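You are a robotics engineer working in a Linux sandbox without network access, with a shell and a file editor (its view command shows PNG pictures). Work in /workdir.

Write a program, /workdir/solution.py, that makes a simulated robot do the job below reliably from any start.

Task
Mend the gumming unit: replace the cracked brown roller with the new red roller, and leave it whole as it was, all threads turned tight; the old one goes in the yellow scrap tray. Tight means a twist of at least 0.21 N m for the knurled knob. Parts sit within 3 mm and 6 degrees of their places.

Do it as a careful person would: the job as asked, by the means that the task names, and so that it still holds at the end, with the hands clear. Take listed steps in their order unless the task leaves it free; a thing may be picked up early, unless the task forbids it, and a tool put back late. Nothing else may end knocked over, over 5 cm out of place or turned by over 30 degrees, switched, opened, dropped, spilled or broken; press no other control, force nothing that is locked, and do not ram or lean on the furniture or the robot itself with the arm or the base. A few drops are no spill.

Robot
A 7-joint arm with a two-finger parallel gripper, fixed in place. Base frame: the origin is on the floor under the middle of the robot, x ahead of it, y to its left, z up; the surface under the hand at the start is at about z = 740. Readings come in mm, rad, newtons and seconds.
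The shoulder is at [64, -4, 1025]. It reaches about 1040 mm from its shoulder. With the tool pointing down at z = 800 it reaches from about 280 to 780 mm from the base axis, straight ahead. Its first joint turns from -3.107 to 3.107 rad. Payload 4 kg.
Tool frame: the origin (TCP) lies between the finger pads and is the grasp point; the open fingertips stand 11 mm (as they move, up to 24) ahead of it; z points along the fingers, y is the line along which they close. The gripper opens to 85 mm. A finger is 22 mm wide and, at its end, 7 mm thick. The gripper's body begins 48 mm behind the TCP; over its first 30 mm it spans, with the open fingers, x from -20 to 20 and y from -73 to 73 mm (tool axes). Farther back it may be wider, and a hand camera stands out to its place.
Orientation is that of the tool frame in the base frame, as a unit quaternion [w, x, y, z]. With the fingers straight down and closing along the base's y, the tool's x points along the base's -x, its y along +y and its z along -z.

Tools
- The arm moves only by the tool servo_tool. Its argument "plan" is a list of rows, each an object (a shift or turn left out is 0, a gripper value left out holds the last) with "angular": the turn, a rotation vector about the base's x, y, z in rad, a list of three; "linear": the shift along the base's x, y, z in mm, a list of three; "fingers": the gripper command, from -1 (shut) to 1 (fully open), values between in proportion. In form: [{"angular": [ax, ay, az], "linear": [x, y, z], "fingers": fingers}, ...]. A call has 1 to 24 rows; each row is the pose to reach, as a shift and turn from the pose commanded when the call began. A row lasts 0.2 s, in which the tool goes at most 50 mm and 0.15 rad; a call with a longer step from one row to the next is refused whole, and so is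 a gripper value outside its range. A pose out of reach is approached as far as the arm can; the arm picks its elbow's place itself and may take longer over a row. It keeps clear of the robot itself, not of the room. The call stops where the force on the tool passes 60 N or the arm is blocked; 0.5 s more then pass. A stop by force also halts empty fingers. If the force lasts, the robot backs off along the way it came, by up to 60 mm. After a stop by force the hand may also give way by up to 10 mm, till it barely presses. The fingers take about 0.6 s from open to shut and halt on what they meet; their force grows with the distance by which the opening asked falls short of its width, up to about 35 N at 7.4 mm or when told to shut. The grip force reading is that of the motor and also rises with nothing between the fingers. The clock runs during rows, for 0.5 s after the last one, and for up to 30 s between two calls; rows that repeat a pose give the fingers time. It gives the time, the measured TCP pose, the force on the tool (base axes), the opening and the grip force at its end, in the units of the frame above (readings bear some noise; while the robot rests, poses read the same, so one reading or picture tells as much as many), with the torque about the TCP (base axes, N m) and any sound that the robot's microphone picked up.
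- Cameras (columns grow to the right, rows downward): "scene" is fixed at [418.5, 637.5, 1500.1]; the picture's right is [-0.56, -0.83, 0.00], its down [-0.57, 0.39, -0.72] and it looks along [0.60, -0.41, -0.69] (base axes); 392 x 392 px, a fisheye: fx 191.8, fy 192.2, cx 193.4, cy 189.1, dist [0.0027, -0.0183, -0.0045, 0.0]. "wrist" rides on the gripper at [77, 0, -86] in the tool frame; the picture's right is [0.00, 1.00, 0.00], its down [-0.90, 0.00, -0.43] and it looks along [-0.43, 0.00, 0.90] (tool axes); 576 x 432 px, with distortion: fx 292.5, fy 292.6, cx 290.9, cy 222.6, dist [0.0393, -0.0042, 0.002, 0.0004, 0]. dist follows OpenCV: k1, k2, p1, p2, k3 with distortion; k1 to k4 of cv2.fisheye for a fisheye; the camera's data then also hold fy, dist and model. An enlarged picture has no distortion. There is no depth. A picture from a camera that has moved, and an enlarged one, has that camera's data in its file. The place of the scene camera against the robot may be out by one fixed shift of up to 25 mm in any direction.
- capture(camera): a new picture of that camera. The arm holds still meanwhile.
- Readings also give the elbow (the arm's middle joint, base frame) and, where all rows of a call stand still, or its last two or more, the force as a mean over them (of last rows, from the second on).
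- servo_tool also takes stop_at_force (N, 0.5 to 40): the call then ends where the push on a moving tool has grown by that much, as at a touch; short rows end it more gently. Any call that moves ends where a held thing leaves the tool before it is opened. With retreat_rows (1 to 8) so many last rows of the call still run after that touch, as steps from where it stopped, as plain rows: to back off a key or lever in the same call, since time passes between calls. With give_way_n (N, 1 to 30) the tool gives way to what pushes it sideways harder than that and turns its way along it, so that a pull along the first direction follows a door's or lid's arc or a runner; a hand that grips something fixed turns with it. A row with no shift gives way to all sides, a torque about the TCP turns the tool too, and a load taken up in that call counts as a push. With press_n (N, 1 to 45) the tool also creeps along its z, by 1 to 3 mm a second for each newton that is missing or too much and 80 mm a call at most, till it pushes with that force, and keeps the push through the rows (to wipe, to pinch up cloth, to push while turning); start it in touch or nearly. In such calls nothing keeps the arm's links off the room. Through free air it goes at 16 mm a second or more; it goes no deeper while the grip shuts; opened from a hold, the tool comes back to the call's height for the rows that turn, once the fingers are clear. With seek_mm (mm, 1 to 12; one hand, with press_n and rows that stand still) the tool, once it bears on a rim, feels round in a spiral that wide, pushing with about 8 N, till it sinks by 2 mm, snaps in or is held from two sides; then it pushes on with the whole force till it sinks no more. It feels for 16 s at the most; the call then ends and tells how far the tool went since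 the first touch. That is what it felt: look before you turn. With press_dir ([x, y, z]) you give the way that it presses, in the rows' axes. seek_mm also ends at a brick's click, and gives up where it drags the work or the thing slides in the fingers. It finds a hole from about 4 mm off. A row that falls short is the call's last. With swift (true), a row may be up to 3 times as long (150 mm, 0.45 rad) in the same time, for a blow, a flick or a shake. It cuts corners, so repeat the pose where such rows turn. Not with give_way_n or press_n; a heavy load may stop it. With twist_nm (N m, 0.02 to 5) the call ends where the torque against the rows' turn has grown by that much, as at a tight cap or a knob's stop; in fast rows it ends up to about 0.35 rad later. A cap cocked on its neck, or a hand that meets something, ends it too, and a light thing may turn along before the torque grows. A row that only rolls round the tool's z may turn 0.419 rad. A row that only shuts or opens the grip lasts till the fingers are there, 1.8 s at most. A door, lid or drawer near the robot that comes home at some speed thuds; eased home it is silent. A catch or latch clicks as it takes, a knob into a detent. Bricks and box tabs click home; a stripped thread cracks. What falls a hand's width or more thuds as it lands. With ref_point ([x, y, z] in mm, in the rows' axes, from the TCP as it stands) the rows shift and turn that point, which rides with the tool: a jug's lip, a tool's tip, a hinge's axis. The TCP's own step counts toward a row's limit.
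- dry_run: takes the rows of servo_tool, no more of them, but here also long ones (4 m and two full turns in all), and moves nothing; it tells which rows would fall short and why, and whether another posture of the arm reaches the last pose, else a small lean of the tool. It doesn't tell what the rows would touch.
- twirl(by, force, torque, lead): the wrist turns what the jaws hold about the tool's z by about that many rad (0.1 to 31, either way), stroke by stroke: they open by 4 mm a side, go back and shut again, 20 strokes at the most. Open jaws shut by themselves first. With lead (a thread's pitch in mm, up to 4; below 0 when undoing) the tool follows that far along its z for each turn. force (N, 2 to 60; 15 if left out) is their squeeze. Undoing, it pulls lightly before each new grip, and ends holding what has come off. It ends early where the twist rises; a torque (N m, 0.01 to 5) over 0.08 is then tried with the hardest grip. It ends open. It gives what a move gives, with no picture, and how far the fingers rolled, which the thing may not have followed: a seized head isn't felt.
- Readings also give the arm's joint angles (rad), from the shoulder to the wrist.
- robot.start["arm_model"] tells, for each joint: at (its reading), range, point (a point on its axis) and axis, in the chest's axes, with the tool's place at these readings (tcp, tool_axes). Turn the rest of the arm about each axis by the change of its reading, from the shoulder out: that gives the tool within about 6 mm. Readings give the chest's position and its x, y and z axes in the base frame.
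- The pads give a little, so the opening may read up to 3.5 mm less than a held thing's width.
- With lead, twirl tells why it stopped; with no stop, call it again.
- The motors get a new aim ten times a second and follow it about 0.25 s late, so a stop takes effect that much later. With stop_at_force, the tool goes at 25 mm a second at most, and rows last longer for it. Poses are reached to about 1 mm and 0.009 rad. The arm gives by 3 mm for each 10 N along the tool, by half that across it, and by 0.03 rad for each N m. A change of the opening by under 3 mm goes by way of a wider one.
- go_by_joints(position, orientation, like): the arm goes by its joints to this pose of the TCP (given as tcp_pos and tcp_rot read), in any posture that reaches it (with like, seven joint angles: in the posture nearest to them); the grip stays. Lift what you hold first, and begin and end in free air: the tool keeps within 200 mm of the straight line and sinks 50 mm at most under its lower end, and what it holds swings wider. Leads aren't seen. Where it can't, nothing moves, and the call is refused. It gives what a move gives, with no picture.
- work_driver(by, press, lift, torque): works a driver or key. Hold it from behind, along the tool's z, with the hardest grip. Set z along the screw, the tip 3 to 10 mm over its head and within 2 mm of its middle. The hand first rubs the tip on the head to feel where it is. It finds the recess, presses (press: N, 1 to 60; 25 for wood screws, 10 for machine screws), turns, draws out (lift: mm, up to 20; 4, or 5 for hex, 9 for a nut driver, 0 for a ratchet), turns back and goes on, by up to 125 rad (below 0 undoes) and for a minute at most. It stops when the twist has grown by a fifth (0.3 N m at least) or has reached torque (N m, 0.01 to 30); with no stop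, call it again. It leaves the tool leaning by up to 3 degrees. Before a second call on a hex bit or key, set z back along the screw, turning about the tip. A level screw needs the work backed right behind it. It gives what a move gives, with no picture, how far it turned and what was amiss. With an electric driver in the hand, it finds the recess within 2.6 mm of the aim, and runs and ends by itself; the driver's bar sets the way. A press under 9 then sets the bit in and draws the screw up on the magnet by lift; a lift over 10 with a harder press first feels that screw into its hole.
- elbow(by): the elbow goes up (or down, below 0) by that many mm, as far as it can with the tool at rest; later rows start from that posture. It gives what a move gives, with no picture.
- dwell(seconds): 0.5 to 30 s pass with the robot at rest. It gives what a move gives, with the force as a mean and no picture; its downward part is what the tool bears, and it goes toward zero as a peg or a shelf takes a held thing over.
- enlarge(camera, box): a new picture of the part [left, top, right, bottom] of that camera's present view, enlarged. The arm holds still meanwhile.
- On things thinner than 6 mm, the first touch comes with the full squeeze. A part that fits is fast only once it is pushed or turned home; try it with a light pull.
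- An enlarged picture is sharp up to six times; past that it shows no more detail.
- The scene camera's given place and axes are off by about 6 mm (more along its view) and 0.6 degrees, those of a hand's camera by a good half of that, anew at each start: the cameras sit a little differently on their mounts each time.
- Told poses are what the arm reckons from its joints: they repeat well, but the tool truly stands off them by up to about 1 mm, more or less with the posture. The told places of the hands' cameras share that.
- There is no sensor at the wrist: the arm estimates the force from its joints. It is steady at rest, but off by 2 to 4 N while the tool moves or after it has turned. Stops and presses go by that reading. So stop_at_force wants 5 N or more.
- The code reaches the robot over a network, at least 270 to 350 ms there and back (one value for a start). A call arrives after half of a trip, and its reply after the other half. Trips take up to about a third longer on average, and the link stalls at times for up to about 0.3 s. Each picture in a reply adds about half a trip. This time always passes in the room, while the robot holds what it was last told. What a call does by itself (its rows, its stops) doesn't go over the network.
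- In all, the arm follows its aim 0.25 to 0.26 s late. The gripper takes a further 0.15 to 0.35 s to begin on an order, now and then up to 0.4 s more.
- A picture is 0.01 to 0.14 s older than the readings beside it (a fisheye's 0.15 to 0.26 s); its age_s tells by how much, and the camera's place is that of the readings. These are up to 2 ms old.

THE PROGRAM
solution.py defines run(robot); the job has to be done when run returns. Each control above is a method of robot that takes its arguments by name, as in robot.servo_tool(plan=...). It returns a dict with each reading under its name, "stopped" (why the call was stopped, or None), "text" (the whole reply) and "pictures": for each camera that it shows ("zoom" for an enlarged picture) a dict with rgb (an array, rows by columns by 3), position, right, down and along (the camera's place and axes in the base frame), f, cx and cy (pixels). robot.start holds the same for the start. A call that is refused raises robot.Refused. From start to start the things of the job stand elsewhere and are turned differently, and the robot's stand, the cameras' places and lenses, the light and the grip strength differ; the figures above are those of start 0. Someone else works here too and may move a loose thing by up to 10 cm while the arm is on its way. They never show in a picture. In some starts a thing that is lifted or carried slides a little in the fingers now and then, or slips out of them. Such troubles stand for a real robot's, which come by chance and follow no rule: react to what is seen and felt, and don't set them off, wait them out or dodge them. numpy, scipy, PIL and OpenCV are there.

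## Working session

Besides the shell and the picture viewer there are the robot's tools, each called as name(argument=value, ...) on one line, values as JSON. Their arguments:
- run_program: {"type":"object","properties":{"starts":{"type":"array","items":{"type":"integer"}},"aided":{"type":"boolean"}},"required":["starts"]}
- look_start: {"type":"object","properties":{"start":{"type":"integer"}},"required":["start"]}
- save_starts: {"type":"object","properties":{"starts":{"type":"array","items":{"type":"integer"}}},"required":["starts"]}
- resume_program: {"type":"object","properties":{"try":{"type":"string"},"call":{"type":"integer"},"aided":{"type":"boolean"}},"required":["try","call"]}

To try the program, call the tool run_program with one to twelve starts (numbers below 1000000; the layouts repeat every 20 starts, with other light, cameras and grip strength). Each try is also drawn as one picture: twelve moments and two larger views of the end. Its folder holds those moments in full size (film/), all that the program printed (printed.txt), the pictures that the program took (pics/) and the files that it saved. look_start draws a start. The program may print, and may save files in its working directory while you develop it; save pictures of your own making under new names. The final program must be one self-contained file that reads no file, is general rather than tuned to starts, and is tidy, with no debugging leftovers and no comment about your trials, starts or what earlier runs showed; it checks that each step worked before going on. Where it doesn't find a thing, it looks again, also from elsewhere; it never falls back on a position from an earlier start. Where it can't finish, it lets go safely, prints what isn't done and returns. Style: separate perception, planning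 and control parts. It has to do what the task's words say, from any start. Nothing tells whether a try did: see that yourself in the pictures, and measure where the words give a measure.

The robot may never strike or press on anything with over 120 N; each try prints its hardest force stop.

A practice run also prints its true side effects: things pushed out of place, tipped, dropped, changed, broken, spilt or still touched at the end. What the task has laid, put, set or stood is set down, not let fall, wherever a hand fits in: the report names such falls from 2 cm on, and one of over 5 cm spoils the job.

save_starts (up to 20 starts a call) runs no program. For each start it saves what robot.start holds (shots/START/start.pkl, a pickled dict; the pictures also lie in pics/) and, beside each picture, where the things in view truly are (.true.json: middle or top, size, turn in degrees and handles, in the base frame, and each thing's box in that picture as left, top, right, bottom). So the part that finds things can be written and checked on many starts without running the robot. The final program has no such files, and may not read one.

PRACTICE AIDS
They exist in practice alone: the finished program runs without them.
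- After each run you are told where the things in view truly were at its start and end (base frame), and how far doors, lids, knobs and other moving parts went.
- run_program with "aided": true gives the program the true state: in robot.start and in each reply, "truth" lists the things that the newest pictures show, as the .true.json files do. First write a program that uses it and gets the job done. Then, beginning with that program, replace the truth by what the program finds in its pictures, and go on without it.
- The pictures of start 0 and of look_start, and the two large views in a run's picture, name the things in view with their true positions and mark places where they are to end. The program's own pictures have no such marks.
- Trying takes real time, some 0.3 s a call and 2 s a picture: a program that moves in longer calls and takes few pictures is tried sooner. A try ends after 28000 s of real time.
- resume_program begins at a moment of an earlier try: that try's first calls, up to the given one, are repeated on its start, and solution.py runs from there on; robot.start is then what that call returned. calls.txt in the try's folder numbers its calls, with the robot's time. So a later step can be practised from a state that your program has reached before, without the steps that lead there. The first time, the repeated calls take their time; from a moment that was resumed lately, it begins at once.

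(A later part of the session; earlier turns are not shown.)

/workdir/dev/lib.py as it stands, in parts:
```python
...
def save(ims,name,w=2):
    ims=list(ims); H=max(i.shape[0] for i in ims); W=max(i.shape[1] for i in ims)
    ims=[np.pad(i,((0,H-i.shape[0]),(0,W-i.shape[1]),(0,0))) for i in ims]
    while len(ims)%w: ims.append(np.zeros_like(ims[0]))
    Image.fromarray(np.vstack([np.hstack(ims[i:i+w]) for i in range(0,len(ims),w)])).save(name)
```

View /workdir/dev/lastpics.png

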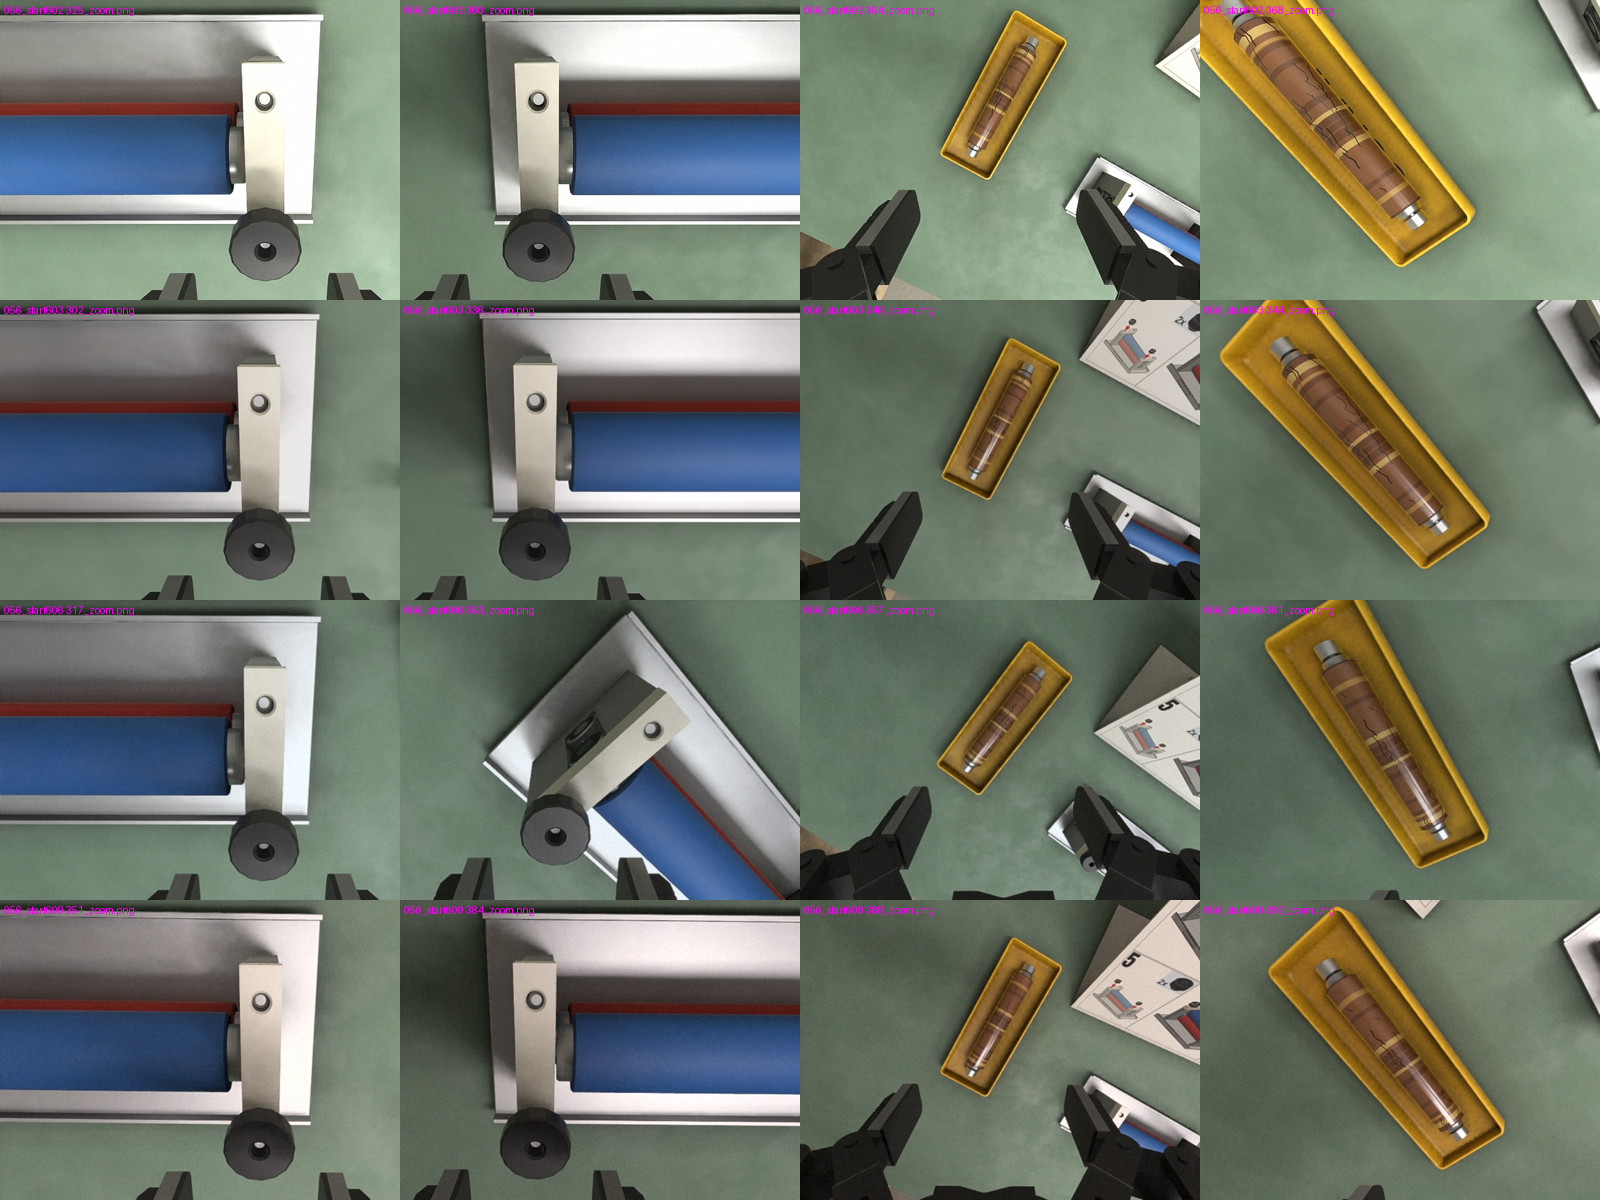

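run_program(starts=[612,613,614,615,616,617,618,619,620,621])

```text
start 612: the program ran to its end; ended at 1386 s after 329 calls; force stops 0; side effects: none; picture: runs/057_start612/film.png
truly, at the start (base frame, mm): red roller middle [575.0, -381.0, 764.0], turned -18.0 degrees; blue roller middle [530.0, -140.0, 814.0], turned -90.0 degrees; bearing keeper middle [530.0, -35.0, 833.0], turned -90.0 degrees; bearing keeper middle [530.0, -245.0, 833.0], turned -90.0 degrees; knurled knob middle [503.0, -35.0, 849.0], turned -90.0 degrees; knurled knob middle [503.0, -245.0, 849.0], turned -90.0 degrees; cracked brown roller middle [530.0, -140.0, 778.0], turned -90.0 degrees; scrap top [590.0, 200.0, 744.0], turned -90.0 degrees; yellow scrap tray middle [590.0, 200.0, 755.0], turned -90.0 degrees
truly, at the end (base frame, mm): red roller middle [530.0, -139.0, 778.0], turned -90.0 degrees; blue roller middle [530.0, -139.0, 814.0], turned -90.0 degrees; bearing keeper middle [530.0, -34.0, 833.0], turned -90.0 degrees; bearing keeper middle [530.0, -244.0, 833.0], turned -90.0 degrees; knurled knob middle [503.0, -35.0, 849.0], turned 52.0 degrees; knurled knob middle [503.0, -245.0, 849.0], turned 105.0 degrees; cracked brown roller middle [591.0, 201.0, 762.0], turned 0.0 degrees; scrap top [590.0, 200.0, 744.0], turned -90.0 degrees; yellow scrap tray middle [590.0, 200.0, 755.0], turned -90.0 degrees; roller frame middle [530.0, -140.0, 796.0], turned -90.0 degrees; roller leaflet middle [848.0, -163.0, 873.0], turned -88.0 degrees
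The unit is mended.

start 613: the program ran to its end; ended at 1538 s after 364 calls; force stops 0; side effects: none; picture: runs/057_start613/film.png
truly, at the start (base frame, mm): red roller middle [731.0, 158.0, 767.0], turned 39.0 degrees; blue roller middle [544.0, 417.0, 814.0], turned -45.0 degrees; bearing keeper middle [470.0, 491.0, 833.0], turned -45.0 degrees; bearing keeper middle [619.0, 343.0, 833.0], turned -45.0 degrees; knurled knob middle [451.0, 472.0, 849.0], turned -45.0 degrees; knurled knob middle [600.0, 324.0, 849.0], turned -45.0 degrees; cracked brown roller middle [544.0, 417.0, 778.0], turned -45.0 degrees; roller frame middle [544.0, 417.0, 796.0], turned -45.0 degrees
truly, at the end (base frame, mm): red roller middle [545.0, 417.0, 778.0], turned 135.0 degrees; blue roller middle [545.0, 417.0, 814.0], turned -45.0 degrees; bearing keeper middle [471.0, 492.0, 833.0], turned -45.0 degrees; knurled knob middle [451.0, 472.0, 849.0], turned 103.0 degrees; cracked brown roller middle [347.0, 700.0, 762.0], turned -135.0 degrees; scrap top [346.0, 699.0, 744.0], turned -45.0 degrees; yellow scrap tray middle [346.0, 699.0, 755.0], turned -45.0 degrees; roller frame middle [544.0, 417.0, 796.0], turned -45.0 degrees
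The unit is mended.

start 614: the program ran to its end; ended at 1423 s after 335 calls; force stops 0; side effects: none; picture: runs/057_start614/film.png
truly, at the start (base frame, mm): red roller middle [604.0, -345.0, 767.0], turned 12.0 degrees; blue roller middle [580.0, -40.0, 814.0], turned -90.0 degrees; bearing keeper middle [580.0, 65.0, 833.0], turned -90.0 degrees; bearing keeper middle [580.0, -145.0, 833.0], turned -90.0 degrees; knurled knob middle [553.0, 65.0, 849.0], turned -90.0 degrees; knurled knob middle [553.0, -145.0, 849.0], turned -90.0 degrees; cracked brown roller middle [580.0, -40.0, 778.0], turned -90.0 degrees; scrap top [640.0, 300.0, 744.0], turned -90.0 degrees; yellow scrap tray middle [640.0, 300.0, 755.0], turned -90.0 degrees; roller frame middle [580.0, -40.0, 796.0], turned -90.0 degrees
truly, at the end (base frame, mm): red roller middle [579.0, -41.0, 778.0], turned 90.0 degrees; blue roller middle [579.0, -39.0, 814.0], turned -90.0 degrees; bearing keeper middle [579.0, 66.0, 833.0], turned -90.0 degrees; bearing keeper middle [579.0, -144.0, 833.0], turned -90.0 degrees; knurled knob middle [552.0, 65.0, 849.0], turned 47.0 degrees; knurled knob middle [553.0, -145.0, 849.0], turned 87.0 degrees; cracked brown roller middle [639.0, 301.0, 762.0], turned -180.0 degrees; scrap top [640.0, 300.0, 744.0], turned -90.0 degrees; yellow scrap tray middle [640.0, 300.0, 755.0], turned -90.0 degrees; roller leaflet middle [795.0, 8.0, 873.0], turned -89.0 degrees; roller frame middle [580.0, -40.0, 796.0], turned -90.0 degrees
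fit the blue roller: it slipped out of the fingers
The unit is mended.

start 615: the program ran to its end; ended at 1533 s after 365 calls; force stops 0; side effects: none; picture: runs/057_start615/film.png
truly, at the start (base frame, mm): red roller middle [564.0, -410.0, 764.0], turned -99.0 degrees; blue roller middle [530.0, -140.0, 814.0], turned -90.0 degrees; bearing keeper middle [530.0, -35.0, 833.0], turned -90.0 degrees; bearing keeper middle [530.0, -245.0, 833.0], turned -90.0 degrees; knurled knob middle [503.0, -35.0, 849.0], turned -90.0 degrees; knurled knob middle [503.0, -245.0, 849.0], turned -90.0 degrees; cracked brown roller middle [530.0, -140.0, 778.0], turned -90.0 degrees; scrap top [590.0, 200.0, 744.0], turned -90.0 degrees; roller frame middle [530.0, -140.0, 796.0], turned -90.0 degrees
truly, at the end (base frame, mm): red roller middle [530.0, -141.0, 778.0], turned -90.0 degrees; blue roller middle [530.0, -141.0, 814.0], turned -90.0 degrees; bearing keeper middle [530.0, -35.0, 833.0], turned -90.0 degrees; bearing keeper middle [529.0, -245.0, 833.0], turned -90.0 degrees; knurled knob middle [503.0, -35.0, 849.0], turned 50.0 degrees; cracked brown roller middle [592.0, 200.0, 762.0], turned 0.0 degrees; scrap top [590.0, 200.0, 744.0], turned -90.0 degrees; yellow scrap tray middle [590.0, 200.0, 755.0], turned -90.0 degrees; roller frame middle [530.0, -140.0, 796.0], turned -90.0 degrees; roller leaflet middle [849.0, -155.0, 873.0], turned -82.0 degrees
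fit the right keeper: the fingers shut to 0.0 mm, not on the part
The unit is mended.

start 616: the program ran to its end; ended at 1673 s after 520 calls; force stops 0; side effects: none; picture: runs/057_start616/film.png
truly, at the start (base frame, mm): red roller middle [524.0, -414.0, 764.0], turned 120.0 degrees; blue roller middle [580.0, -140.0, 814.0], turned -90.0 degrees; bearing keeper middle [580.0, -35.0, 833.0], turned -90.0 degrees; bearing keeper middle [580.0, -245.0, 833.0], turned -90.0 degrees; knurled knob middle [553.0, -35.0, 849.0], turned -90.0 degrees; knurled knob middle [553.0, -245.0, 849.0], turned -90.0 degrees; cracked brown roller middle [580.0, -140.0, 778.0], turned -90.0 degrees; scrap top [640.0, 200.0, 744.0], turned -90.0 degrees; roller cradle middle [514.0, -438.0, 755.0], turned -24.0 degrees
truly, at the end (base frame, mm): red roller middle [580.0, -140.0, 778.0], turned 90.0 degrees; blue roller middle [580.0, -140.0, 814.0], turned -90.0 degrees; bearing keeper middle [382.0, -69.0, 747.0], turned 0.0 degrees; bearing keeper middle [575.0, -247.0, 833.0], turned -135.0 degrees; knurled knob middle [402.0, 20.0, 749.0], turned 89.0 degrees; knurled knob middle [381.0, -300.0, 749.0], turned 144.0 degrees; cracked brown roller middle [641.0, 200.0, 762.0], turned 0.0 degrees; scrap top [640.0, 200.0, 744.0], turned -90.0 degrees; bench scale tare button middle [19.0, 327.0, 919.0], slid to -0.0 (shut 0.0, open 2.0); bench scale middle [-40.0, 410.0, 909.0], turned 3.0 degrees; pen middle [34.0, 771.0, 975.0], turned 118.0 degrees; pen pot middle [19.0, 796.0, 949.0], turned 0.0 degrees
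truly, parts that move: bench scale tare button slides from 0 (shut) to 2 (open) mm: -0 at the start, -0 to -0 on the way, -0 at the end
take off the blue roller: it slipped out of the fingers
fit the right keeper: it slipped out of the fingers
fit the right keeper: it slipped out of the fingers
fit the right keeper: the right keeper is nowhere to be seen
fit the right keeper: the right keeper is nowhere to be seen
Not done: fit the right keeper; fit the left keeper; fit the right knob; fit the left knob; see that the brown roller is still in the scrap tray

start 617: the program ran to its end; ended at 1372 s after 314 calls; force stops 0; side effects: none; picture: runs/057_start617/film.png
truly, at the start (base frame, mm): red roller middle [489.0, -60.0, 758.0], turned -63.0 degrees; blue roller middle [630.0, -40.0, 814.0], turned -90.0 degrees; bearing keeper middle [630.0, 65.0, 833.0], turned -90.0 degrees; bearing keeper middle [630.0, -145.0, 833.0], turned -90.0 degrees; knurled knob middle [603.0, 65.0, 849.0], turned -90.0 degrees; cracked brown roller middle [630.0, -40.0, 778.0], turned -90.0 degrees; scrap top [690.0, 300.0, 744.0], turned -90.0 degrees
truly, at the end (base frame, mm): red roller middle [630.0, -40.0, 778.0], turned -90.0 degrees; blue roller middle [630.0, -40.0, 814.0], turned -90.0 degrees; bearing keeper middle [630.0, 65.0, 833.0], turned -90.0 degrees; bearing keeper middle [630.0, -145.0, 833.0], turned -90.0 degrees; knurled knob middle [603.0, 65.0, 849.0], turned 49.0 degrees; cracked brown roller middle [690.0, 300.0, 762.0], turned 0.0 degrees; scrap top [691.0, 300.0, 744.0], turned -90.0 degrees; yellow scrap tray middle [691.0, 300.0, 755.0], turned -90.0 degrees; roller frame middle [630.0, -40.0, 796.0], turned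 -90.0 degrees
truly, parts that move: bench scale tare button slides from 0 (shut) to 2 (open) mm: -0 at the start, -0 to -0 on the way, -0 at the end
The unit is mended.

start 618: the program ran to its end; ended at 1426 s after 322 calls; force stops 0; side effects: none; picture: runs/057_start618/film.png
truly, at the start (base frame, mm): red roller middle [513.0, -436.0, 764.0], turned -146.0 degrees; blue roller middle [630.0, -140.0, 814.0], turned -90.0 degrees; bearing keeper middle [630.0, -35.0, 833.0], turned -90.0 degrees; bearing keeper middle [630.0, -245.0, 833.0], turned -90.0 degrees; knurled knob middle [603.0, -35.0, 849.0], turned -90.0 degrees; knurled knob middle [603.0, -245.0, 849.0], turned -90.0 degrees; cracked brown roller middle [630.0, -140.0, 778.0], turned -90.0 degrees; scrap top [690.0, 200.0, 744.0], turned -90.0 degrees
truly, at the end (base frame, mm): red roller middle [630.0, -139.0, 778.0], turned -90.0 degrees; blue roller middle [630.0, -141.0, 814.0], turned -90.0 degrees; bearing keeper middle [630.0, -35.0, 833.0], turned -90.0 degrees; bearing keeper middle [630.0, -245.0, 833.0], turned -90.0 degrees; knurled knob middle [603.0, -35.0, 849.0], turned 36.0 degrees; knurled knob middle [603.0, -245.0, 849.0], turned 107.0 degrees; cracked brown roller middle [692.0, 201.0, 762.0], turned 0.0 degrees; scrap top [690.0, 200.0, 744.0], turned -90.0 degrees; yellow scrap tray middle [690.0, 200.0, 755.0], turned -90.0 degrees; roller frame middle [630.0, -140.0, 796.0], turned -90.0 degrees; roller leaflet middle [876.0, -195.0, 873.0], turned -84.0 degrees
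The unit is mended.

start 619: the program ran to its end; ended at 1415 s after 333 calls; force stops 0; side effects: none; picture: runs/057_start619/film.png
truly, at the start (base frame, mm): red roller middle [443.0, -341.0, 764.0], turned -141.0 degrees; blue roller middle [580.0, -40.0, 814.0], turned -90.0 degrees; bearing keeper middle [580.0, 65.0, 833.0], turned -90.0 degrees; bearing keeper middle [580.0, -145.0, 833.0], turned -90.0 degrees; knurled knob middle [553.0, 65.0, 849.0], turned -90.0 degrees; knurled knob middle [553.0, -145.0, 849.0], turned -90.0 degrees; cracked brown roller middle [580.0, -40.0, 778.0], turned -90.0 degrees; scrap top [640.0, 300.0, 744.0], turned -90.0 degrees; yellow scrap tray middle [640.0, 300.0, 755.0], turned -90.0 degrees
truly, at the end (base frame, mm): red roller middle [580.0, -39.0, 778.0], turned -90.0 degrees; blue roller middle [580.0, -40.0, 814.0], turned -90.0 degrees; bearing keeper middle [580.0, 66.0, 833.0], turned -90.0 degrees; bearing keeper middle [579.0, -145.0, 833.0], turned -90.0 degrees; knurled knob middle [553.0, 65.0, 849.0], turned 52.0 degrees; knurled knob middle [553.0, -145.0, 849.0], turned 102.0 degrees; cracked brown roller middle [641.0, 301.0, 762.0], turned 0.0 degrees; scrap top [640.0, 300.0, 744.0], turned -90.0 degrees; yellow scrap tray middle [640.0, 300.0, 755.0], turned -90.0 degrees; roller frame middle [580.0, -40.0, 796.0], turned -90.0 degrees
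fit the blue roller: it slipped out of the fingers
The unit is mended.

start 620: the program ran to its end; ended at 1414 s after 330 calls; force stops 0; side effects: none; picture: runs/057_start620/film.png
truly, at the start (base frame, mm): red roller middle [413.0, -92.0, 758.0], turned -79.0 degrees; blue roller middle [580.0, -40.0, 814.0], turned -90.0 degrees; bearing keeper middle [580.0, 65.0, 833.0], turned -90.0 degrees; bearing keeper middle [580.0, -145.0, 833.0], turned -90.0 degrees; knurled knob middle [553.0, 65.0, 849.0], turned -90.0 degrees; knurled knob middle [553.0, -145.0, 849.0], turned -90.0 degrees; cracked brown roller middle [580.0, -40.0, 778.0], turned -90.0 degrees; scrap top [640.0, 300.0, 744.0], turned -90.0 degrees; yellow scrap tray middle [640.0, 300.0, 755.0], turned -90.0 degrees; roller frame middle [580.0, -40.0, 796.0], turned -90.0 degrees
truly, at the end (base frame, mm): red roller middle [580.0, -40.0, 778.0], turned -90.0 degrees; blue roller middle [580.0, -41.0, 814.0], turned -90.0 degrees; bearing keeper middle [579.0, 65.0, 833.0], turned -90.0 degrees; bearing keeper middle [579.0, -145.0, 833.0], turned -90.0 degrees; knurled knob middle [552.0, 65.0, 849.0], turned 67.0 degrees; knurled knob middle [553.0, -145.0, 849.0], turned 105.0 degrees; cracked brown roller middle [639.0, 300.0, 762.0], turned 0.0 degrees; scrap top [640.0, 300.0, 744.0], turned -90.0 degrees; yellow scrap tray middle [640.0, 300.0, 755.0], turned -90.0 degrees; roller frame middle [580.0, -40.0, 796.0], turned -90.0 degrees
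fit the left knob: it slipped out of the fingers
The unit is mended.

start 621: the program ran to its end; ended at 1599 s after 405 calls; force stops 0; side effects: none; picture: runs/057_start621/film.png
truly, at the start (base frame, mm): red roller middle [638.0, -426.0, 767.0], turned 12.0 degrees; blue roller middle [680.0, -90.0, 814.0], turned -90.0 degrees; bearing keeper middle [680.0, 15.0, 833.0], turned -90.0 degrees; bearing keeper middle [680.0, -195.0, 833.0], turned -90.0 degrees; knurled knob middle [653.0, -195.0, 849.0], turned -90.0 degrees; cracked brown roller middle [680.0, -90.0, 778.0], turned -90.0 degrees; scrap top [740.0, 250.0, 744.0], turned -90.0 degrees
truly, at the end (base frame, mm): red roller middle [680.0, -90.0, 778.0], turned 90.0 degrees; blue roller middle [680.0, -90.0, 814.0], turned -90.0 degrees; bearing keeper middle [680.0, 16.0, 833.0], turned -90.0 degrees; bearing keeper middle [680.0, -195.0, 833.0], turned -90.0 degrees; knurled knob middle [653.0, 15.0, 849.0], turned -130.0 degrees; cracked brown roller middle [738.0, 251.0, 762.0], turned -180.0 degrees; scrap top [741.0, 250.0, 744.0], turned -90.0 degrees; yellow scrap tray middle [741.0, 250.0, 755.0], turned -90.0 degrees; roller frame middle [680.0, -90.0, 796.0], turned -90.0 degrees
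fit the right knob: it slipped out of the fingers
fit the right knob: it slipped out of the fingers
The unit is mended.
```

```bash
cd /workdir && cmp solution.py dev/final_v3.py && echo same && cat runs/057_start616/printed.txt && ls runs/057_start616/pics/*.png | wc -l && ls runs/057_start616/pics/*.png | xargs -n1 basename | tr '\n' ' '
```

```text
same
take off the blue roller: it slipped out of the fingers
fit the right keeper: it slipped out of the fingers
fit the right keeper: it slipped out of the fingers
fit the right keeper: the right keeper is nowhere to be seen
fit the right keeper: the right keeper is nowhere to be seen
Not done: fit the right keeper; fit the left keeper; fit the right knob; fit the left knob; see that the brown roller is still in the scrap tray
186
000_scene.png 000_wrist.png 005_zoom.png 008_zoom.png 010_zoom.png 013_zoom.png 015_zoom.png 018_zoom.png 021_zoom.png 023_zoom.png 026_zoom.png 028_zoom.png 032_zoom.png 034_zoom.png 037_zoom.png 052_zoom.png 062_zoom.png 064_zoom.png 067_zoom.png 081_zoom.png 090_zoom.png 093_zoom.png 095_zoom.png 102_zoom.png 112_zoom.png 114_zoom.png 116_zoom.png 123_zoom.png 133_zoom.png 135_zoom.png 137_zoom.png 140_zoom.png 149_zoom.png 151_zoom.png 153_zoom.png 155_zoom.png 157_zoom.png 159_zoom.png 162_zoom.png 170_zoom.png 179_zoom.png 181_zoom.png 184_zoom.png 192_zoom.png 202_zoom.png 204_zoom.png 208_zoom.png 215_zoom.png 223_zoom.png 226_zoom.png 230_zoom.png 238_zoom.png 240_zoom.png 242_zoom.png 244_zoom.png 246_zoom.png 249_zoom.png 251_zoom.png 253_zoom.png 255_zoom.png 257_zoom.png 259_zoom.png 261_zoom.png 264_zoom.png 266_zoom.png 268_zoom.png 270_zoom.png 272_zoom.png 275_zoom.png 282_zoom.png 292_zoom.png 294_zoom.png 296_zoom.png 299_zoom.png 307_zoom.png 317_zoom.png 319_zoom.png 322_zoom.png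 330_zoom.png 332_zoom.png 334_zoom.png 336_zoom.png 338_zoom.png 341_zoom.png 343_zoom.png 345_zoom.png 347_zoom.png 349_zoom.png 351_zoom.png 353_zoom.png 355_zoom.png 357_zoom.png 359_zoom.png 361_zoom.png 364_zoom.png 366_zoom.png 368_zoom.png 370_zoom.png 372_zoom.png 374_zoom.png 376_zoom.png 378_zoom.png 380_zoom.png 383_zoom.png 385_zoom.png 387_zoom.png 389_zoom.png 391_zoom.png 393_zoom.png 395_zoom.png 397_zoom.png 399_zoom.png 401_zoom.png 403_zoom.png 406_zoom.png 408_zoom.png 410_zoom.png 412_zoom.png 414_zoom.png 416_zoom.png 418_zoom.png 420_zoom.png 422_zoom.png 424_zoom.png 426_zoom.png 429_zoom.png 432_zoom.png 434_zoom.png 436_zoom.png 438_zoom.png 442_zoom.png 444_zoom.png 447_zoom.png 449_zoom.png 451_zoom.png 453_zoom.png 455_zoom.png 457_zoom.png 459_zoom.png 461_zoom.png 463_zoom.png 465_zoom.png 467_zoom.png 469_zoom.png 471_zoom.png 474_zoom.png 476_zoom.png 478_zoom.png 480_zoom.png 482_zoom.png 484_zoom.png 486_zoom.png 488_zoom.png 490_zoom.png 492_zoom.png 494_zoom.png 496_zoom.png 499_zoom.png 501_zoom.png 503_zoom.png 505_zoom.png 507_zoom.png 509_zoom.png 511_zoom.png 513_zoom.png 515_zoom.png 517_zoom.png 519_zoom.png 521_zoom.png 523_zoom.png 525_zoom.png 528_zoom.png 530_zoom.png 532_zoom.png 534_zoom.png 536_zoom.png 538_zoom.png 540_zoom.png 542_zoom.png 544_zoom.png 547_zoom.png 549_zoom.png 551_zoom.png 554_zoom.png 556_zoom.png 558_zoom.png 
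```

View /workdir/runs/057_start616/film.png

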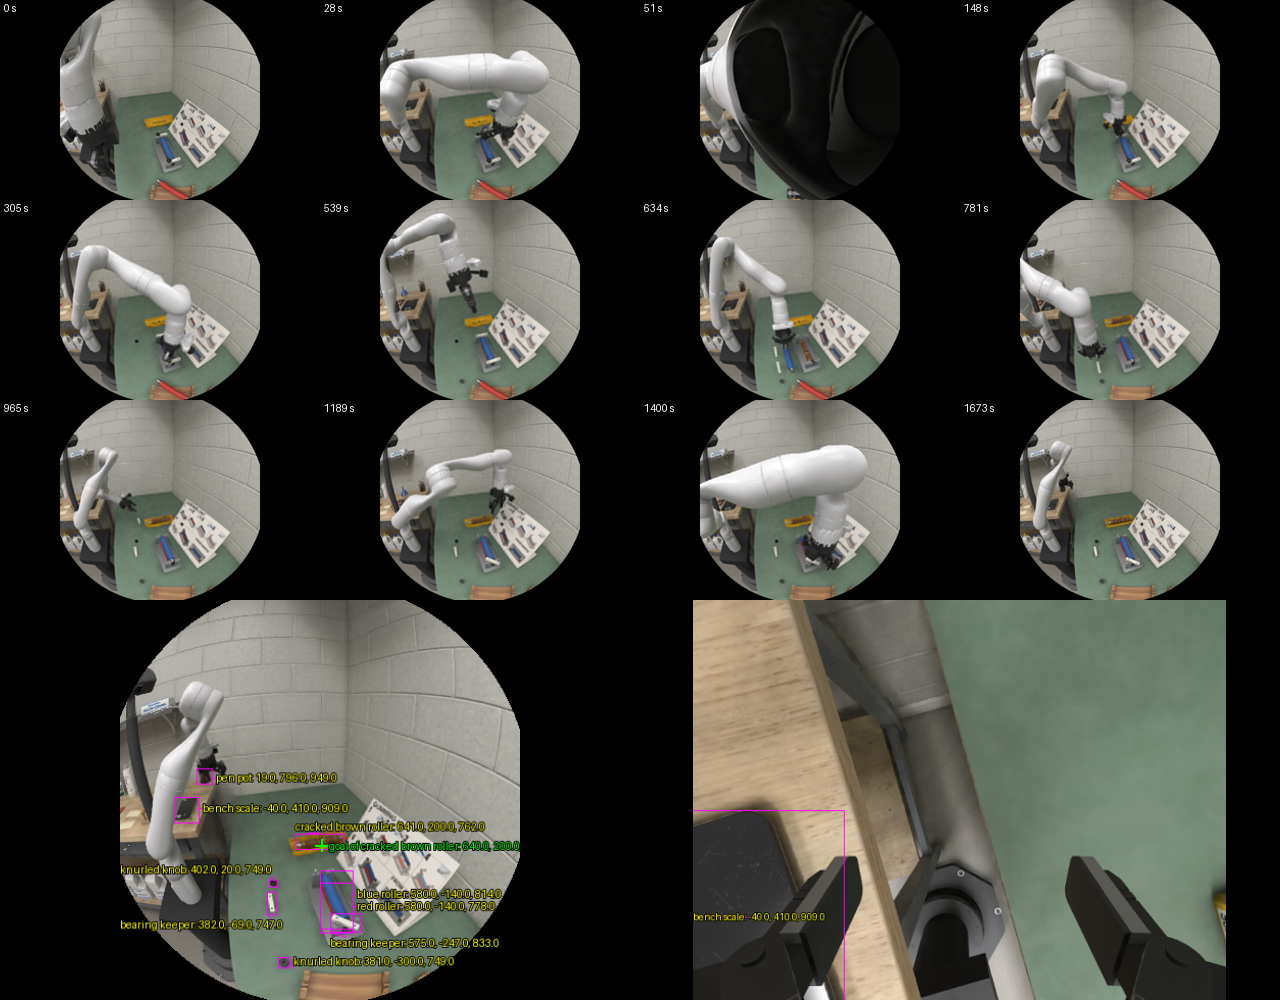

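```bash
cd /workdir && python3 - <<'E'
from PIL import Image, ImageDraw
ids=[307,317,319,322,330,332,334,336,338,341,343,345]
o=Image.new('RGB',(1600,900))
for i,n in enumerate(ids):
    im=Image.open(f'runs/057_start616/pics/{n}_zoom.png').convert('RGB').resize((400,300)); ImageDraw.Draw(im).text((4,4),str(n),fill=(255,0,255)); o.paste(im,(400*(i%4),300*(i//4)))
o.save('dev/m616.png')
E
cat runs/057_start616/pics/332_zoom.json; echo; sed -n 225,325p src/p1_geometry.py; cat dev/tail.py dev/res.py; ls dev
```

```text
{"position": [577.9, -245.5, 1140.7], "right": [-0.4288, -0.9034, -0.0029], "down": [-0.8944, 0.4241, 0.1427], "along": [-0.1276, 0.0638, -0.9897], "f": 300.5, "cx": 290.9, "cy": 224.8, "age_s": 0.08}
    return turn(UP * heading) @ turn((0, -pitch, 0)) @ turn((roll + np.pi, 0, 0))


def heading_of(R):
    return np.arctan2(R[1, 0], R[0, 0])


@dataclass(eq=False)
class Grasp:
    pose: Pose                      # of the tool, in the thing's axes
    width: float                    # between the pads
    opening: float                  # of the fingers as they pass the thing
    cost: float = 0.0               # how much worse it is than the best
    tilt: Pose = field(default_factory=Pose)    # the thing's axes as it will be set down, in its present ones
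    tips_to: "Kind" = None          # the way up that it then has, if that is another
    slack: float = 0.0              # how much wider the thing may turn out to be

    @property
    def after(self):
        """The tool's pose in the axes of the thing as it is set down."""
        return self.tilt.inverse() @ self.pose


@dataclass(eq=False)
class Kind:
    """A shape that lies one way up. Its axes are level when it rests on the bench."""
    solids: list
    lie: Pose = field(default_factory=Pose)     # of the solids in these axes
    rest: float = 0.0               # height of the origin over the surface that it lies on
    turns: tuple = (0, np.pi)       # turns about the vertical after which it looks the same
    doubt: tuple = ()               # how far off a pose from an earlier look may be, along and about its axes
    scope: tuple = ()               # how far off a first sighting may be
    trials: tuple = (0,)            # turns from a first sighting that are worth a try
    swing: float = 0.0              # how far it may have turned where it is not found in its place
    patch: tuple = ()               # limits of length and width of its patch of colour, seen from above
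    entry: float = 0.0              # height of its origin in the frame at which it can first touch on the way in
    parking: tuple = ()             # where it is best laid: how far before the unit and to the side, and how turned
    grasps: tuple = ()              # for carrying it as it lies
    tips: tuple = ()                # for tipping it toward upright

    def at(self, pose):
        return Body(self.solids, pose @ self.lie)

    @property
    def plain_grasps(self):
        return [grasp for grasp in self.grasps if grasp.cost < 0.4]


def grasps_at(point, headings, width, low, leans=((0, 0),), shifts=(0,), spare=14, cost=0.0, slack=0.0):
    """Grasps at a point, or shifted toward the heading, with the fingertips' lowest corner at the height low.

    A lean is a pitch and a roll; a rolled hand turns the thing along as it shuts. The first lean and shift are best.
    """
    grasps = []
    for heading, (pitch, roll), shift in product(headings, leans, shifts):
        pivot = Pose.level(point, heading).nudged((shift, 0, 0, 0, 0, 0))
        tilt = pivot.nudged((0, 0, 0, roll, 0, 0)) @ pivot.inverse()
        pose = tilt @ Pose(pivot.p, stance(heading, pitch))
        dip = max(np.abs(pose.R[2]) @ (11, gap / 2 + 7.5, fingertip(gap)) for gap in (width, width + spare))
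        pose = pose.nudged((0, 0, (low + dip - pose.p[2]) / pose.R[2, 2], 0, 0, 0))
        extra = abs(shift - shifts[0]) / 15 + 20 * (pitch - leans[0][0]) ** 2 + 6 * abs(roll)
        grasps.append(Grasp(pose, width, width + spare, cost + extra, tilt, slack=slack))
    return tuple(grasps)


def tipping_grasps(kind, tips_to, point, width, opening):
    """The hand leans toward the thing's x as it takes it, and the other way as it sets it down."""
    tilt = kind.lie @ tips_to.lie.inverse()
    poses = [Pose(point, stance(heading, share * tilt.tilt)).nudged((0, 0, 4.5 - fingertip(width), 0, 0, 0))
             for heading, share in ((np.pi, 0.61), (0, -0.39))]
    ways = [Pose().turned(yaw) for yaw in kind.turns]
    return tuple(Grasp(way @ pose, width, opening, 0.3 * rank, way @ tilt, tips_to)
                 for way in ways for rank, pose in enumerate(poses))


ALL_ROUND = tuple(np.arange(8) * np.pi / 4)
ALONG, ACROSS = (0, np.pi), (np.pi / 2, -np.pi / 2)
QUARTER_OVER = turn((0, np.pi / 2, 0))
PITCHES = ((0, 0), (0.35, 0), (-0.35, 0))
LEANS = PITCHES + ((0, 0.3), (0, -0.3))
ROLLER_LEANS = ((0.3, 0), (0.43, 0), (0, 0), (0.3, 0.2), (0.3, -0.2), (0.15, 0.35), (0.15, -0.35))
ROLLER_SHIFTS = (4, 39, -31, 62, -56, 81, -75)

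FRAME_KIND = Kind(FRAME, doubt=(5, 5, 1, 0, 0, 0.03), swing=0.6)
TRAY_KIND = Kind(TRAY, doubt=(3, 8, 1, 0, 0, 0.04), patch=((230, 330), (80, 140)))
ROLLER_KIND = Kind(ROLLER, rest=ROLLER_RADIUS, doubt=(8, 8, 4, 0, 0, 0.04), scope=(12, 8, 12, 0, 0.12, 0.04),
                   patch=((110, 240), (22, 64)), entry=CHEEK_TOP + 14, parking=(130, 0, 0),
                   grasps=grasps_at((0, 0, 0), ALONG, 36, -14.4, ROLLER_LEANS, ROLLER_SHIFTS, spare=18))
KEEPER_KIND = Kind(KEEPER, doubt=(5, 5, 0.7, 0, 0, 0.06), scope=(5, 5, 8, 0.1, 0.2, 0.08), swing=np.pi / 2,
                   entry=STUD_TOP, parking=(200, 65, np.pi / 2), grasps=grasps_at((0, 0, 7), ALONG, 16, 7.5)
                   + grasps_at((0, 0, 7), ALONG, 16, 3, LEANS, (0, 25, -25), cost=1))
KEEPER_ON_SIDE = Kind(KEEPER, lie=Pose((-7, 0, 7.85), QUARTER_OVER @ turn(UP * np.pi / 2)), trials=(np.pi / 2,),
                      doubt=KEEPER_KIND.doubt, scope=(5, 5, 8, 0.2, 0.1, 0.08),
                      grasps=grasps_at((0, 0, 7), ACROSS, 14, 3.5, LEANS, (0, 25, -25)))
KNOB_KIND = Kind(KNOB, turns=ALL_ROUND, doubt=(5, 5, 0.7, 0, 0, 0), scope=(6, 6, 6, 0.05, 0.05, 0),
                 entry=STUD_TOP, parking=(200, 160, 0),
                 grasps=grasps_at((0, 0, 12), ALL_ROUND, 28, 3.6, PITCHES, (0, 7, -7)))
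KNOB_ON_SIDE = Kind(KNOB, lie=Pose((-12, 0, 13.6), QUARTER_OVER), turns=(0,), trials=np.arange(12) * np.pi / 6,
                    doubt=(5, 5, 0.7, 0, 0, 0.15), scope=(6, 6, 6, 0, 0.05, 0.25),
                    grasps=grasps_at((0, 0, 13.6), ALONG, 28, 3.6, LEANS)
                    + grasps_at((-3, 0, 13.6), ACROSS, 18, 3.1, PITCHES))


# ---- development logging
import pickle as _pk, time as _tm, os as _os, traceback as _tb
np.set_printoptions(precision=2,suppress=True,linewidth=200)
_L=open('log.txt','w'); _V=[]; _T=[0.0]; _truth=[[]]; _J=[None]; _plan=[None]; _rng=[None]; _N=[0]; _S={}; _step=[0]
def _log(*a): _L.write('%6.1f '%_T[0]+' '.join(map(str,a))+'\n'); _L.flush()
def _ps(p): return '%s r%s'%(p.p.round(2),(turn_vector(p.R)*1000).round(0))
class _R:
    def __init__(s,r): s.r=r; s.start=r.start; s.Refused=r.Refused
    def __getattr__(s,n):
        def f(**k):
            j=_J[0]; drop=False; _N[0]+=1
            if n=='servo_tool' and j and j.arm.load and _plan[0] is not None:
                rows=len(k['plan'])
                if _plan[0]<rows:
                    drop=True; i=_plan[0]; _plan[0]=None; pl=[dict(r) for r in k['plan']]; pl=(pl+[dict(pl[-1]) for _ in range(4)])[:min(i+4,24)]
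                    for r in pl[min(i,20):]: r['fingers']=float(min(1,(j.arm.load+8)/42.5-1))
                    k=dict(plan=pl); _log('INJECT drop of',j.scene.held.name,'row',i,'of',rows)
                else: _plan[0]-=rows
            try:
                o=getattr(s.r,n)(**k)
                if drop: _N[0]+=1; o=s.r.servo_tool(plan=[dict(fingers=-1)]*2); o['stopped']='the held thing left the tool'
            except s.Refused as e: _log('REFUSED',n,e); raise
            if 'truth' in o: _truth[0]=o['truth']
            if 'time' in o:
                _T[0]=o['time']
                ex=[x for x in o['text'].split('\n') if x.split(':')[0] not in('time','tcp_pos','tcp_rot','force','moment','gripper_width','grasp_force','joint angles','elbow','chest position','chest axes',"joints allow a turn about the tool's z of") and 'mean force' not in x]
                last=k['plan'][-1] if 'plan' in k else {}
                _log('  >',n[:5],k.get('by',''),k.get('torque',''),len(k.get('plan',[])),np.round(last.get('linear',[]),1),np.round(last.get('angular',[]),2),{a:b for a,b in k.items() if a in('stop_at_force','twist_nm')} or '','->',o['tcp_pos'],'F',o['force'],'Mz',o['moment'][2],'w',o['gripper_width'],'j3/7',o['joint angles'][2],o['joint angles'][6],[x.replace('the force on the tool changed by as much as was asked','TOUCH').split('; the commanded')[0][:150] for x in ex] or '')
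            return o
        return f
_View0=View.__init__
def _vi(s,picture,camera,tool,opening):
    _View0(s,picture,camera,tool,opening); s.id=len(_V)
    _V.append(dict(jpg=cv2.imencode('.jpg',np.asarray(picture['rgb'])[...,::-1],[1,95])[1],f=s.focal,cx=s.centre[0],cy=s.centre[1],cam=(camera.p,camera.R),tool=(tool.p,tool.R),opening=opening,t=_T[0],fits=[],truth=_truth[0]))
View.__init__=_vi
_fit0=fit_edges; _names={id(FRAME):'FRAME',id(ROLLER):'ROLLER',id(KEEPER):'KEEPER',id(KNOB):'KNOB',id(TRAY):'TRAY'}
def fit_edges(views,model,guess,spread,screens=(),mount_spread=(0,)*6):
    f=_fit0(views,model,guess,spread,screens,mount_spread); B=lambda bs:[(_names[id(b.solids)],b.pose.p,b.pose.R) for b in bs]
    for v in views[:2]: _V[v.id]['fits'].append(dict(model=B(model),guess=(guess.p,guess.R),spread=spread,screens=B(screens),pose=(f.pose.p,f.pose.R),support=f.support))
    _log('  fit v%d'%views[0].id,_names[id(model[0].solids)],'up%.0f'%(f.pose.R@model[0].pose.R)[2,2],'sup %.2f'%f.support,'at',f.pose.p,'yaw %.3f'%f.pose.yaw,'d',_ps(guess.inverse()@f.pose),('mount '+_ps(f.mount_shift)) if any(mount_spread) else '')
    return f
def _near(p,name):
    key={'knob':'knob','keeper':'keeper','roller':name}[name.split()[-1]]
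    ts=[t for t in _truth[0] if key in t['name'] and 'centre' in t]
    t=min(ts,key=lambda t:np.linalg.norm(t['centre']-p),default=None)
    return t and (t['centre'],t['yaw'],t.get('tilt'))
def _wrap(cls,name):
    g=getattr(cls,name)
    def f(s,*a,**k):
        _log(name.upper(),*[x.name if isinstance(x,Thing) else x for x in a if isinstance(x,(Thing,str))])
        if name=='attempt': _step[0]=a[0]
        if name in('attempt','recover'): _S[_N[0]]=_dump(s,name=='recover'); _log('STATE',_N[0])
        if name=='lift':
            _J[0]=s; _plan[0]=int(_rng[0].uniform(0,_DROPROWS)) if _rng[0].random()<_DROP.get(a[0].name.split()[-1],0)*(0.3 if len(a[0].__dict__.get('_dropped',[])) else 1) else None
            if _plan[0] is not None: a[0]._dropped=[1]
        if name=='screw_home' and _NOSCREW: s.arm.fly(s.arm.aim.raised(1)); a[0].seat=a[0].place; return
        try: o=g(s,*a,**k)
        except Trouble as e: _log('TROUBLE in',name,e); raise
        if name=='lower': _log('GAP %.2f'%o, s.scene.held.name)
        if name=='align': _log('GRIP',_ps((s.scene.grip@s.scene.grasp.after)),'aim-pose',_ps(s.arm.aim.inverse()@s.arm.pose))
        if name=='check_seated': _log('SEATED',a[0].name,a[0].place.p-a[0].seat.p)
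        if name=='inspect': _log('INSPECTED',o,a[0].name,'kind',a[0].kinds.index(a[0].kind),'seat' if a[0].place else '',o and (a[0].pose.p,round(np.degrees(a[0].pose.yaw)),round(a[0].pose.tilt,2)),'true',_near(a[1].p,a[0].name),'v%d'%(len(_V)-2))
        return o
    setattr(cls,name,f)
for _n in ('attempt','take','lift','make_room','stroke','set_right','lay_down','align','lower','insert','unscrew','screw_home','check_seated','recover'): _wrap(Job,_n)
for _n in ('search','inspect','calibrate','survey'): _wrap(Eyes,_n)
def _dump(j,rec):
    sc,e,P=j.scene,j.eyes,lambda p:p and (p.p,p.R)
    T=[sc.frame,sc.tray,*sc.parts]; I=lambda t:T.index(t) if t else None
    G=[g for k in sc.held.kinds for g in k.grasps+k.tips] if sc.held else []
    return dict(step=_step[0],rec=rec,things=[(t.kinds.index(t.kind),P(t.place),P(t.pose),P(t.spot),P(t.seat)) for t in T],bench=sc.bench,held=I(sc.held),lost=I(sc.lost),grip=P(sc.grip),grasp=(G.index(sc.grasp) if sc.grasp in G else 0) if G else None,
        eyes=(e.focal,e.centre,P(e.told_mount),P(e.mount_error)),aim=P(j.arm.aim),load=j.arm.load,reading={k:v for k,v in j.arm.reading.items() if k not in('pictures','truth','arm_model')})
def _resume(robot,d):
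    j=Job.__new__(Job); robot.start=d['reading']; j.arm,j.scene=Arm(robot),Scene(); j.eyes=e=Eyes.__new__(Eyes); sc=j.scene; P=lambda p:p and Pose(*p)
    T=[sc.frame,sc.tray,*sc.parts]; I=lambda i:None if i is None else T[i]
    for t,(k,*ps) in zip(T,d['things']): t.kind=t.kinds[k]; t.place,t.pose,t.spot,t.seat=map(P,ps)
    sc.bench,sc.held,sc.lost,sc.grip=d['bench'],I(d['held']),I(d['lost']),P(d['grip'])
    if sc.held: sc.grasp=[g for k in sc.held.kinds for g in k.grasps+k.tips][d['grasp']]
    e.arm,e.scene,e.just_found,e.room=j.arm,sc,None,None; e.focal,e.centre=d['eyes'][:2]; e.told_mount,e.mount_error=map(P,d['eyes'][2:]); j.arm.aim,j.arm.load=P(d['aim']),d['load']
    steps=j.steps(); steps=steps[[n for n,_ in steps].index(d['step']):][:_STEPS]
    if d["rec"]: _step[0]=d["step"]; j.attempt(d["step"],j.recover)
    while steps and j.attempt(*steps[0]): steps.pop(0)
    j.attempt('withdraw',j.withdraw,tries=2); print('left:',[n for n,_ in steps])
_run0=run; _RESUME=None; _STEPS=99
def run(robot):
    _rng[0]=np.random.default_rng(int(abs(sum(robot.start.get('tcp_pos',[0]))*10))+_SEED)
    try:
        if _RESUME:
            import base64; _N[0],d=_pk.loads(base64.b64decode(_RESUME)); _resume(_R(robot),d)
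        else: _run0(_R(robot))
    except Exception: _log(_tb.format_exc()); raise
    finally: _pk.dump(_V,open('views.pkl','wb')); _pk.dump(_S,open('states.pkl','wb'))
# usage: res.py RUN call ['settings']
import sys,pickle,base64,os
os.system('/workdir/build.sh dev "%s"'%(sys.argv[3] if len(sys.argv)>3 else ''))
n=int(sys.argv[2]); S=pickle.load(open('/workdir/runs/%s/states.pkl'%sys.argv[1],'rb'))
open('/workdir/solution.py','a').write('_RESUME=%r\n'%base64.b64encode(pickle.dumps((n,S[n])))); print(S[n]['step'],S[n]['rec'],S[n]['reading']['time'])
base.py
c1.py
cams.pkl
e1.py
e10.py
e11.py
e12.py
e13.py
e14.py
e15.py
e2.py
e3.py
e4.py
e5.py
e6.py
e7.py
e8.py
e9.py
ed.py
exp_tail.py
final_v1.py
final_v2.py
final_v3.py
lastpics.png
lastpics.py
lib.py
m616.png
mos.py
o.png
o1.png
ov1.py
probe.py
probe2.py
res.py
seek_tail.py
shapes.py
src_v1
src_v2
src_v3
src_v4
src_v5
src_v5b
src_v6
src_v7
sv.py
t1.py
t10.py
t11.py
t12.py
t13.py
t14.py
t15.py
t16.py
t17.py
t18.py
t19.py
t2.py
t20.py
t21.py
t22.py
t23.py
t24.py
t25.py
t26.py
t27.py
t28.py
t29.py
t29old.py
t3.py
t30.py
t31.py
t32.py
t33.py
t4.py
t5.py
t6.py
t7.py
t8.py
t9.py
tail.py
twist_tail.py
vlib.py
```

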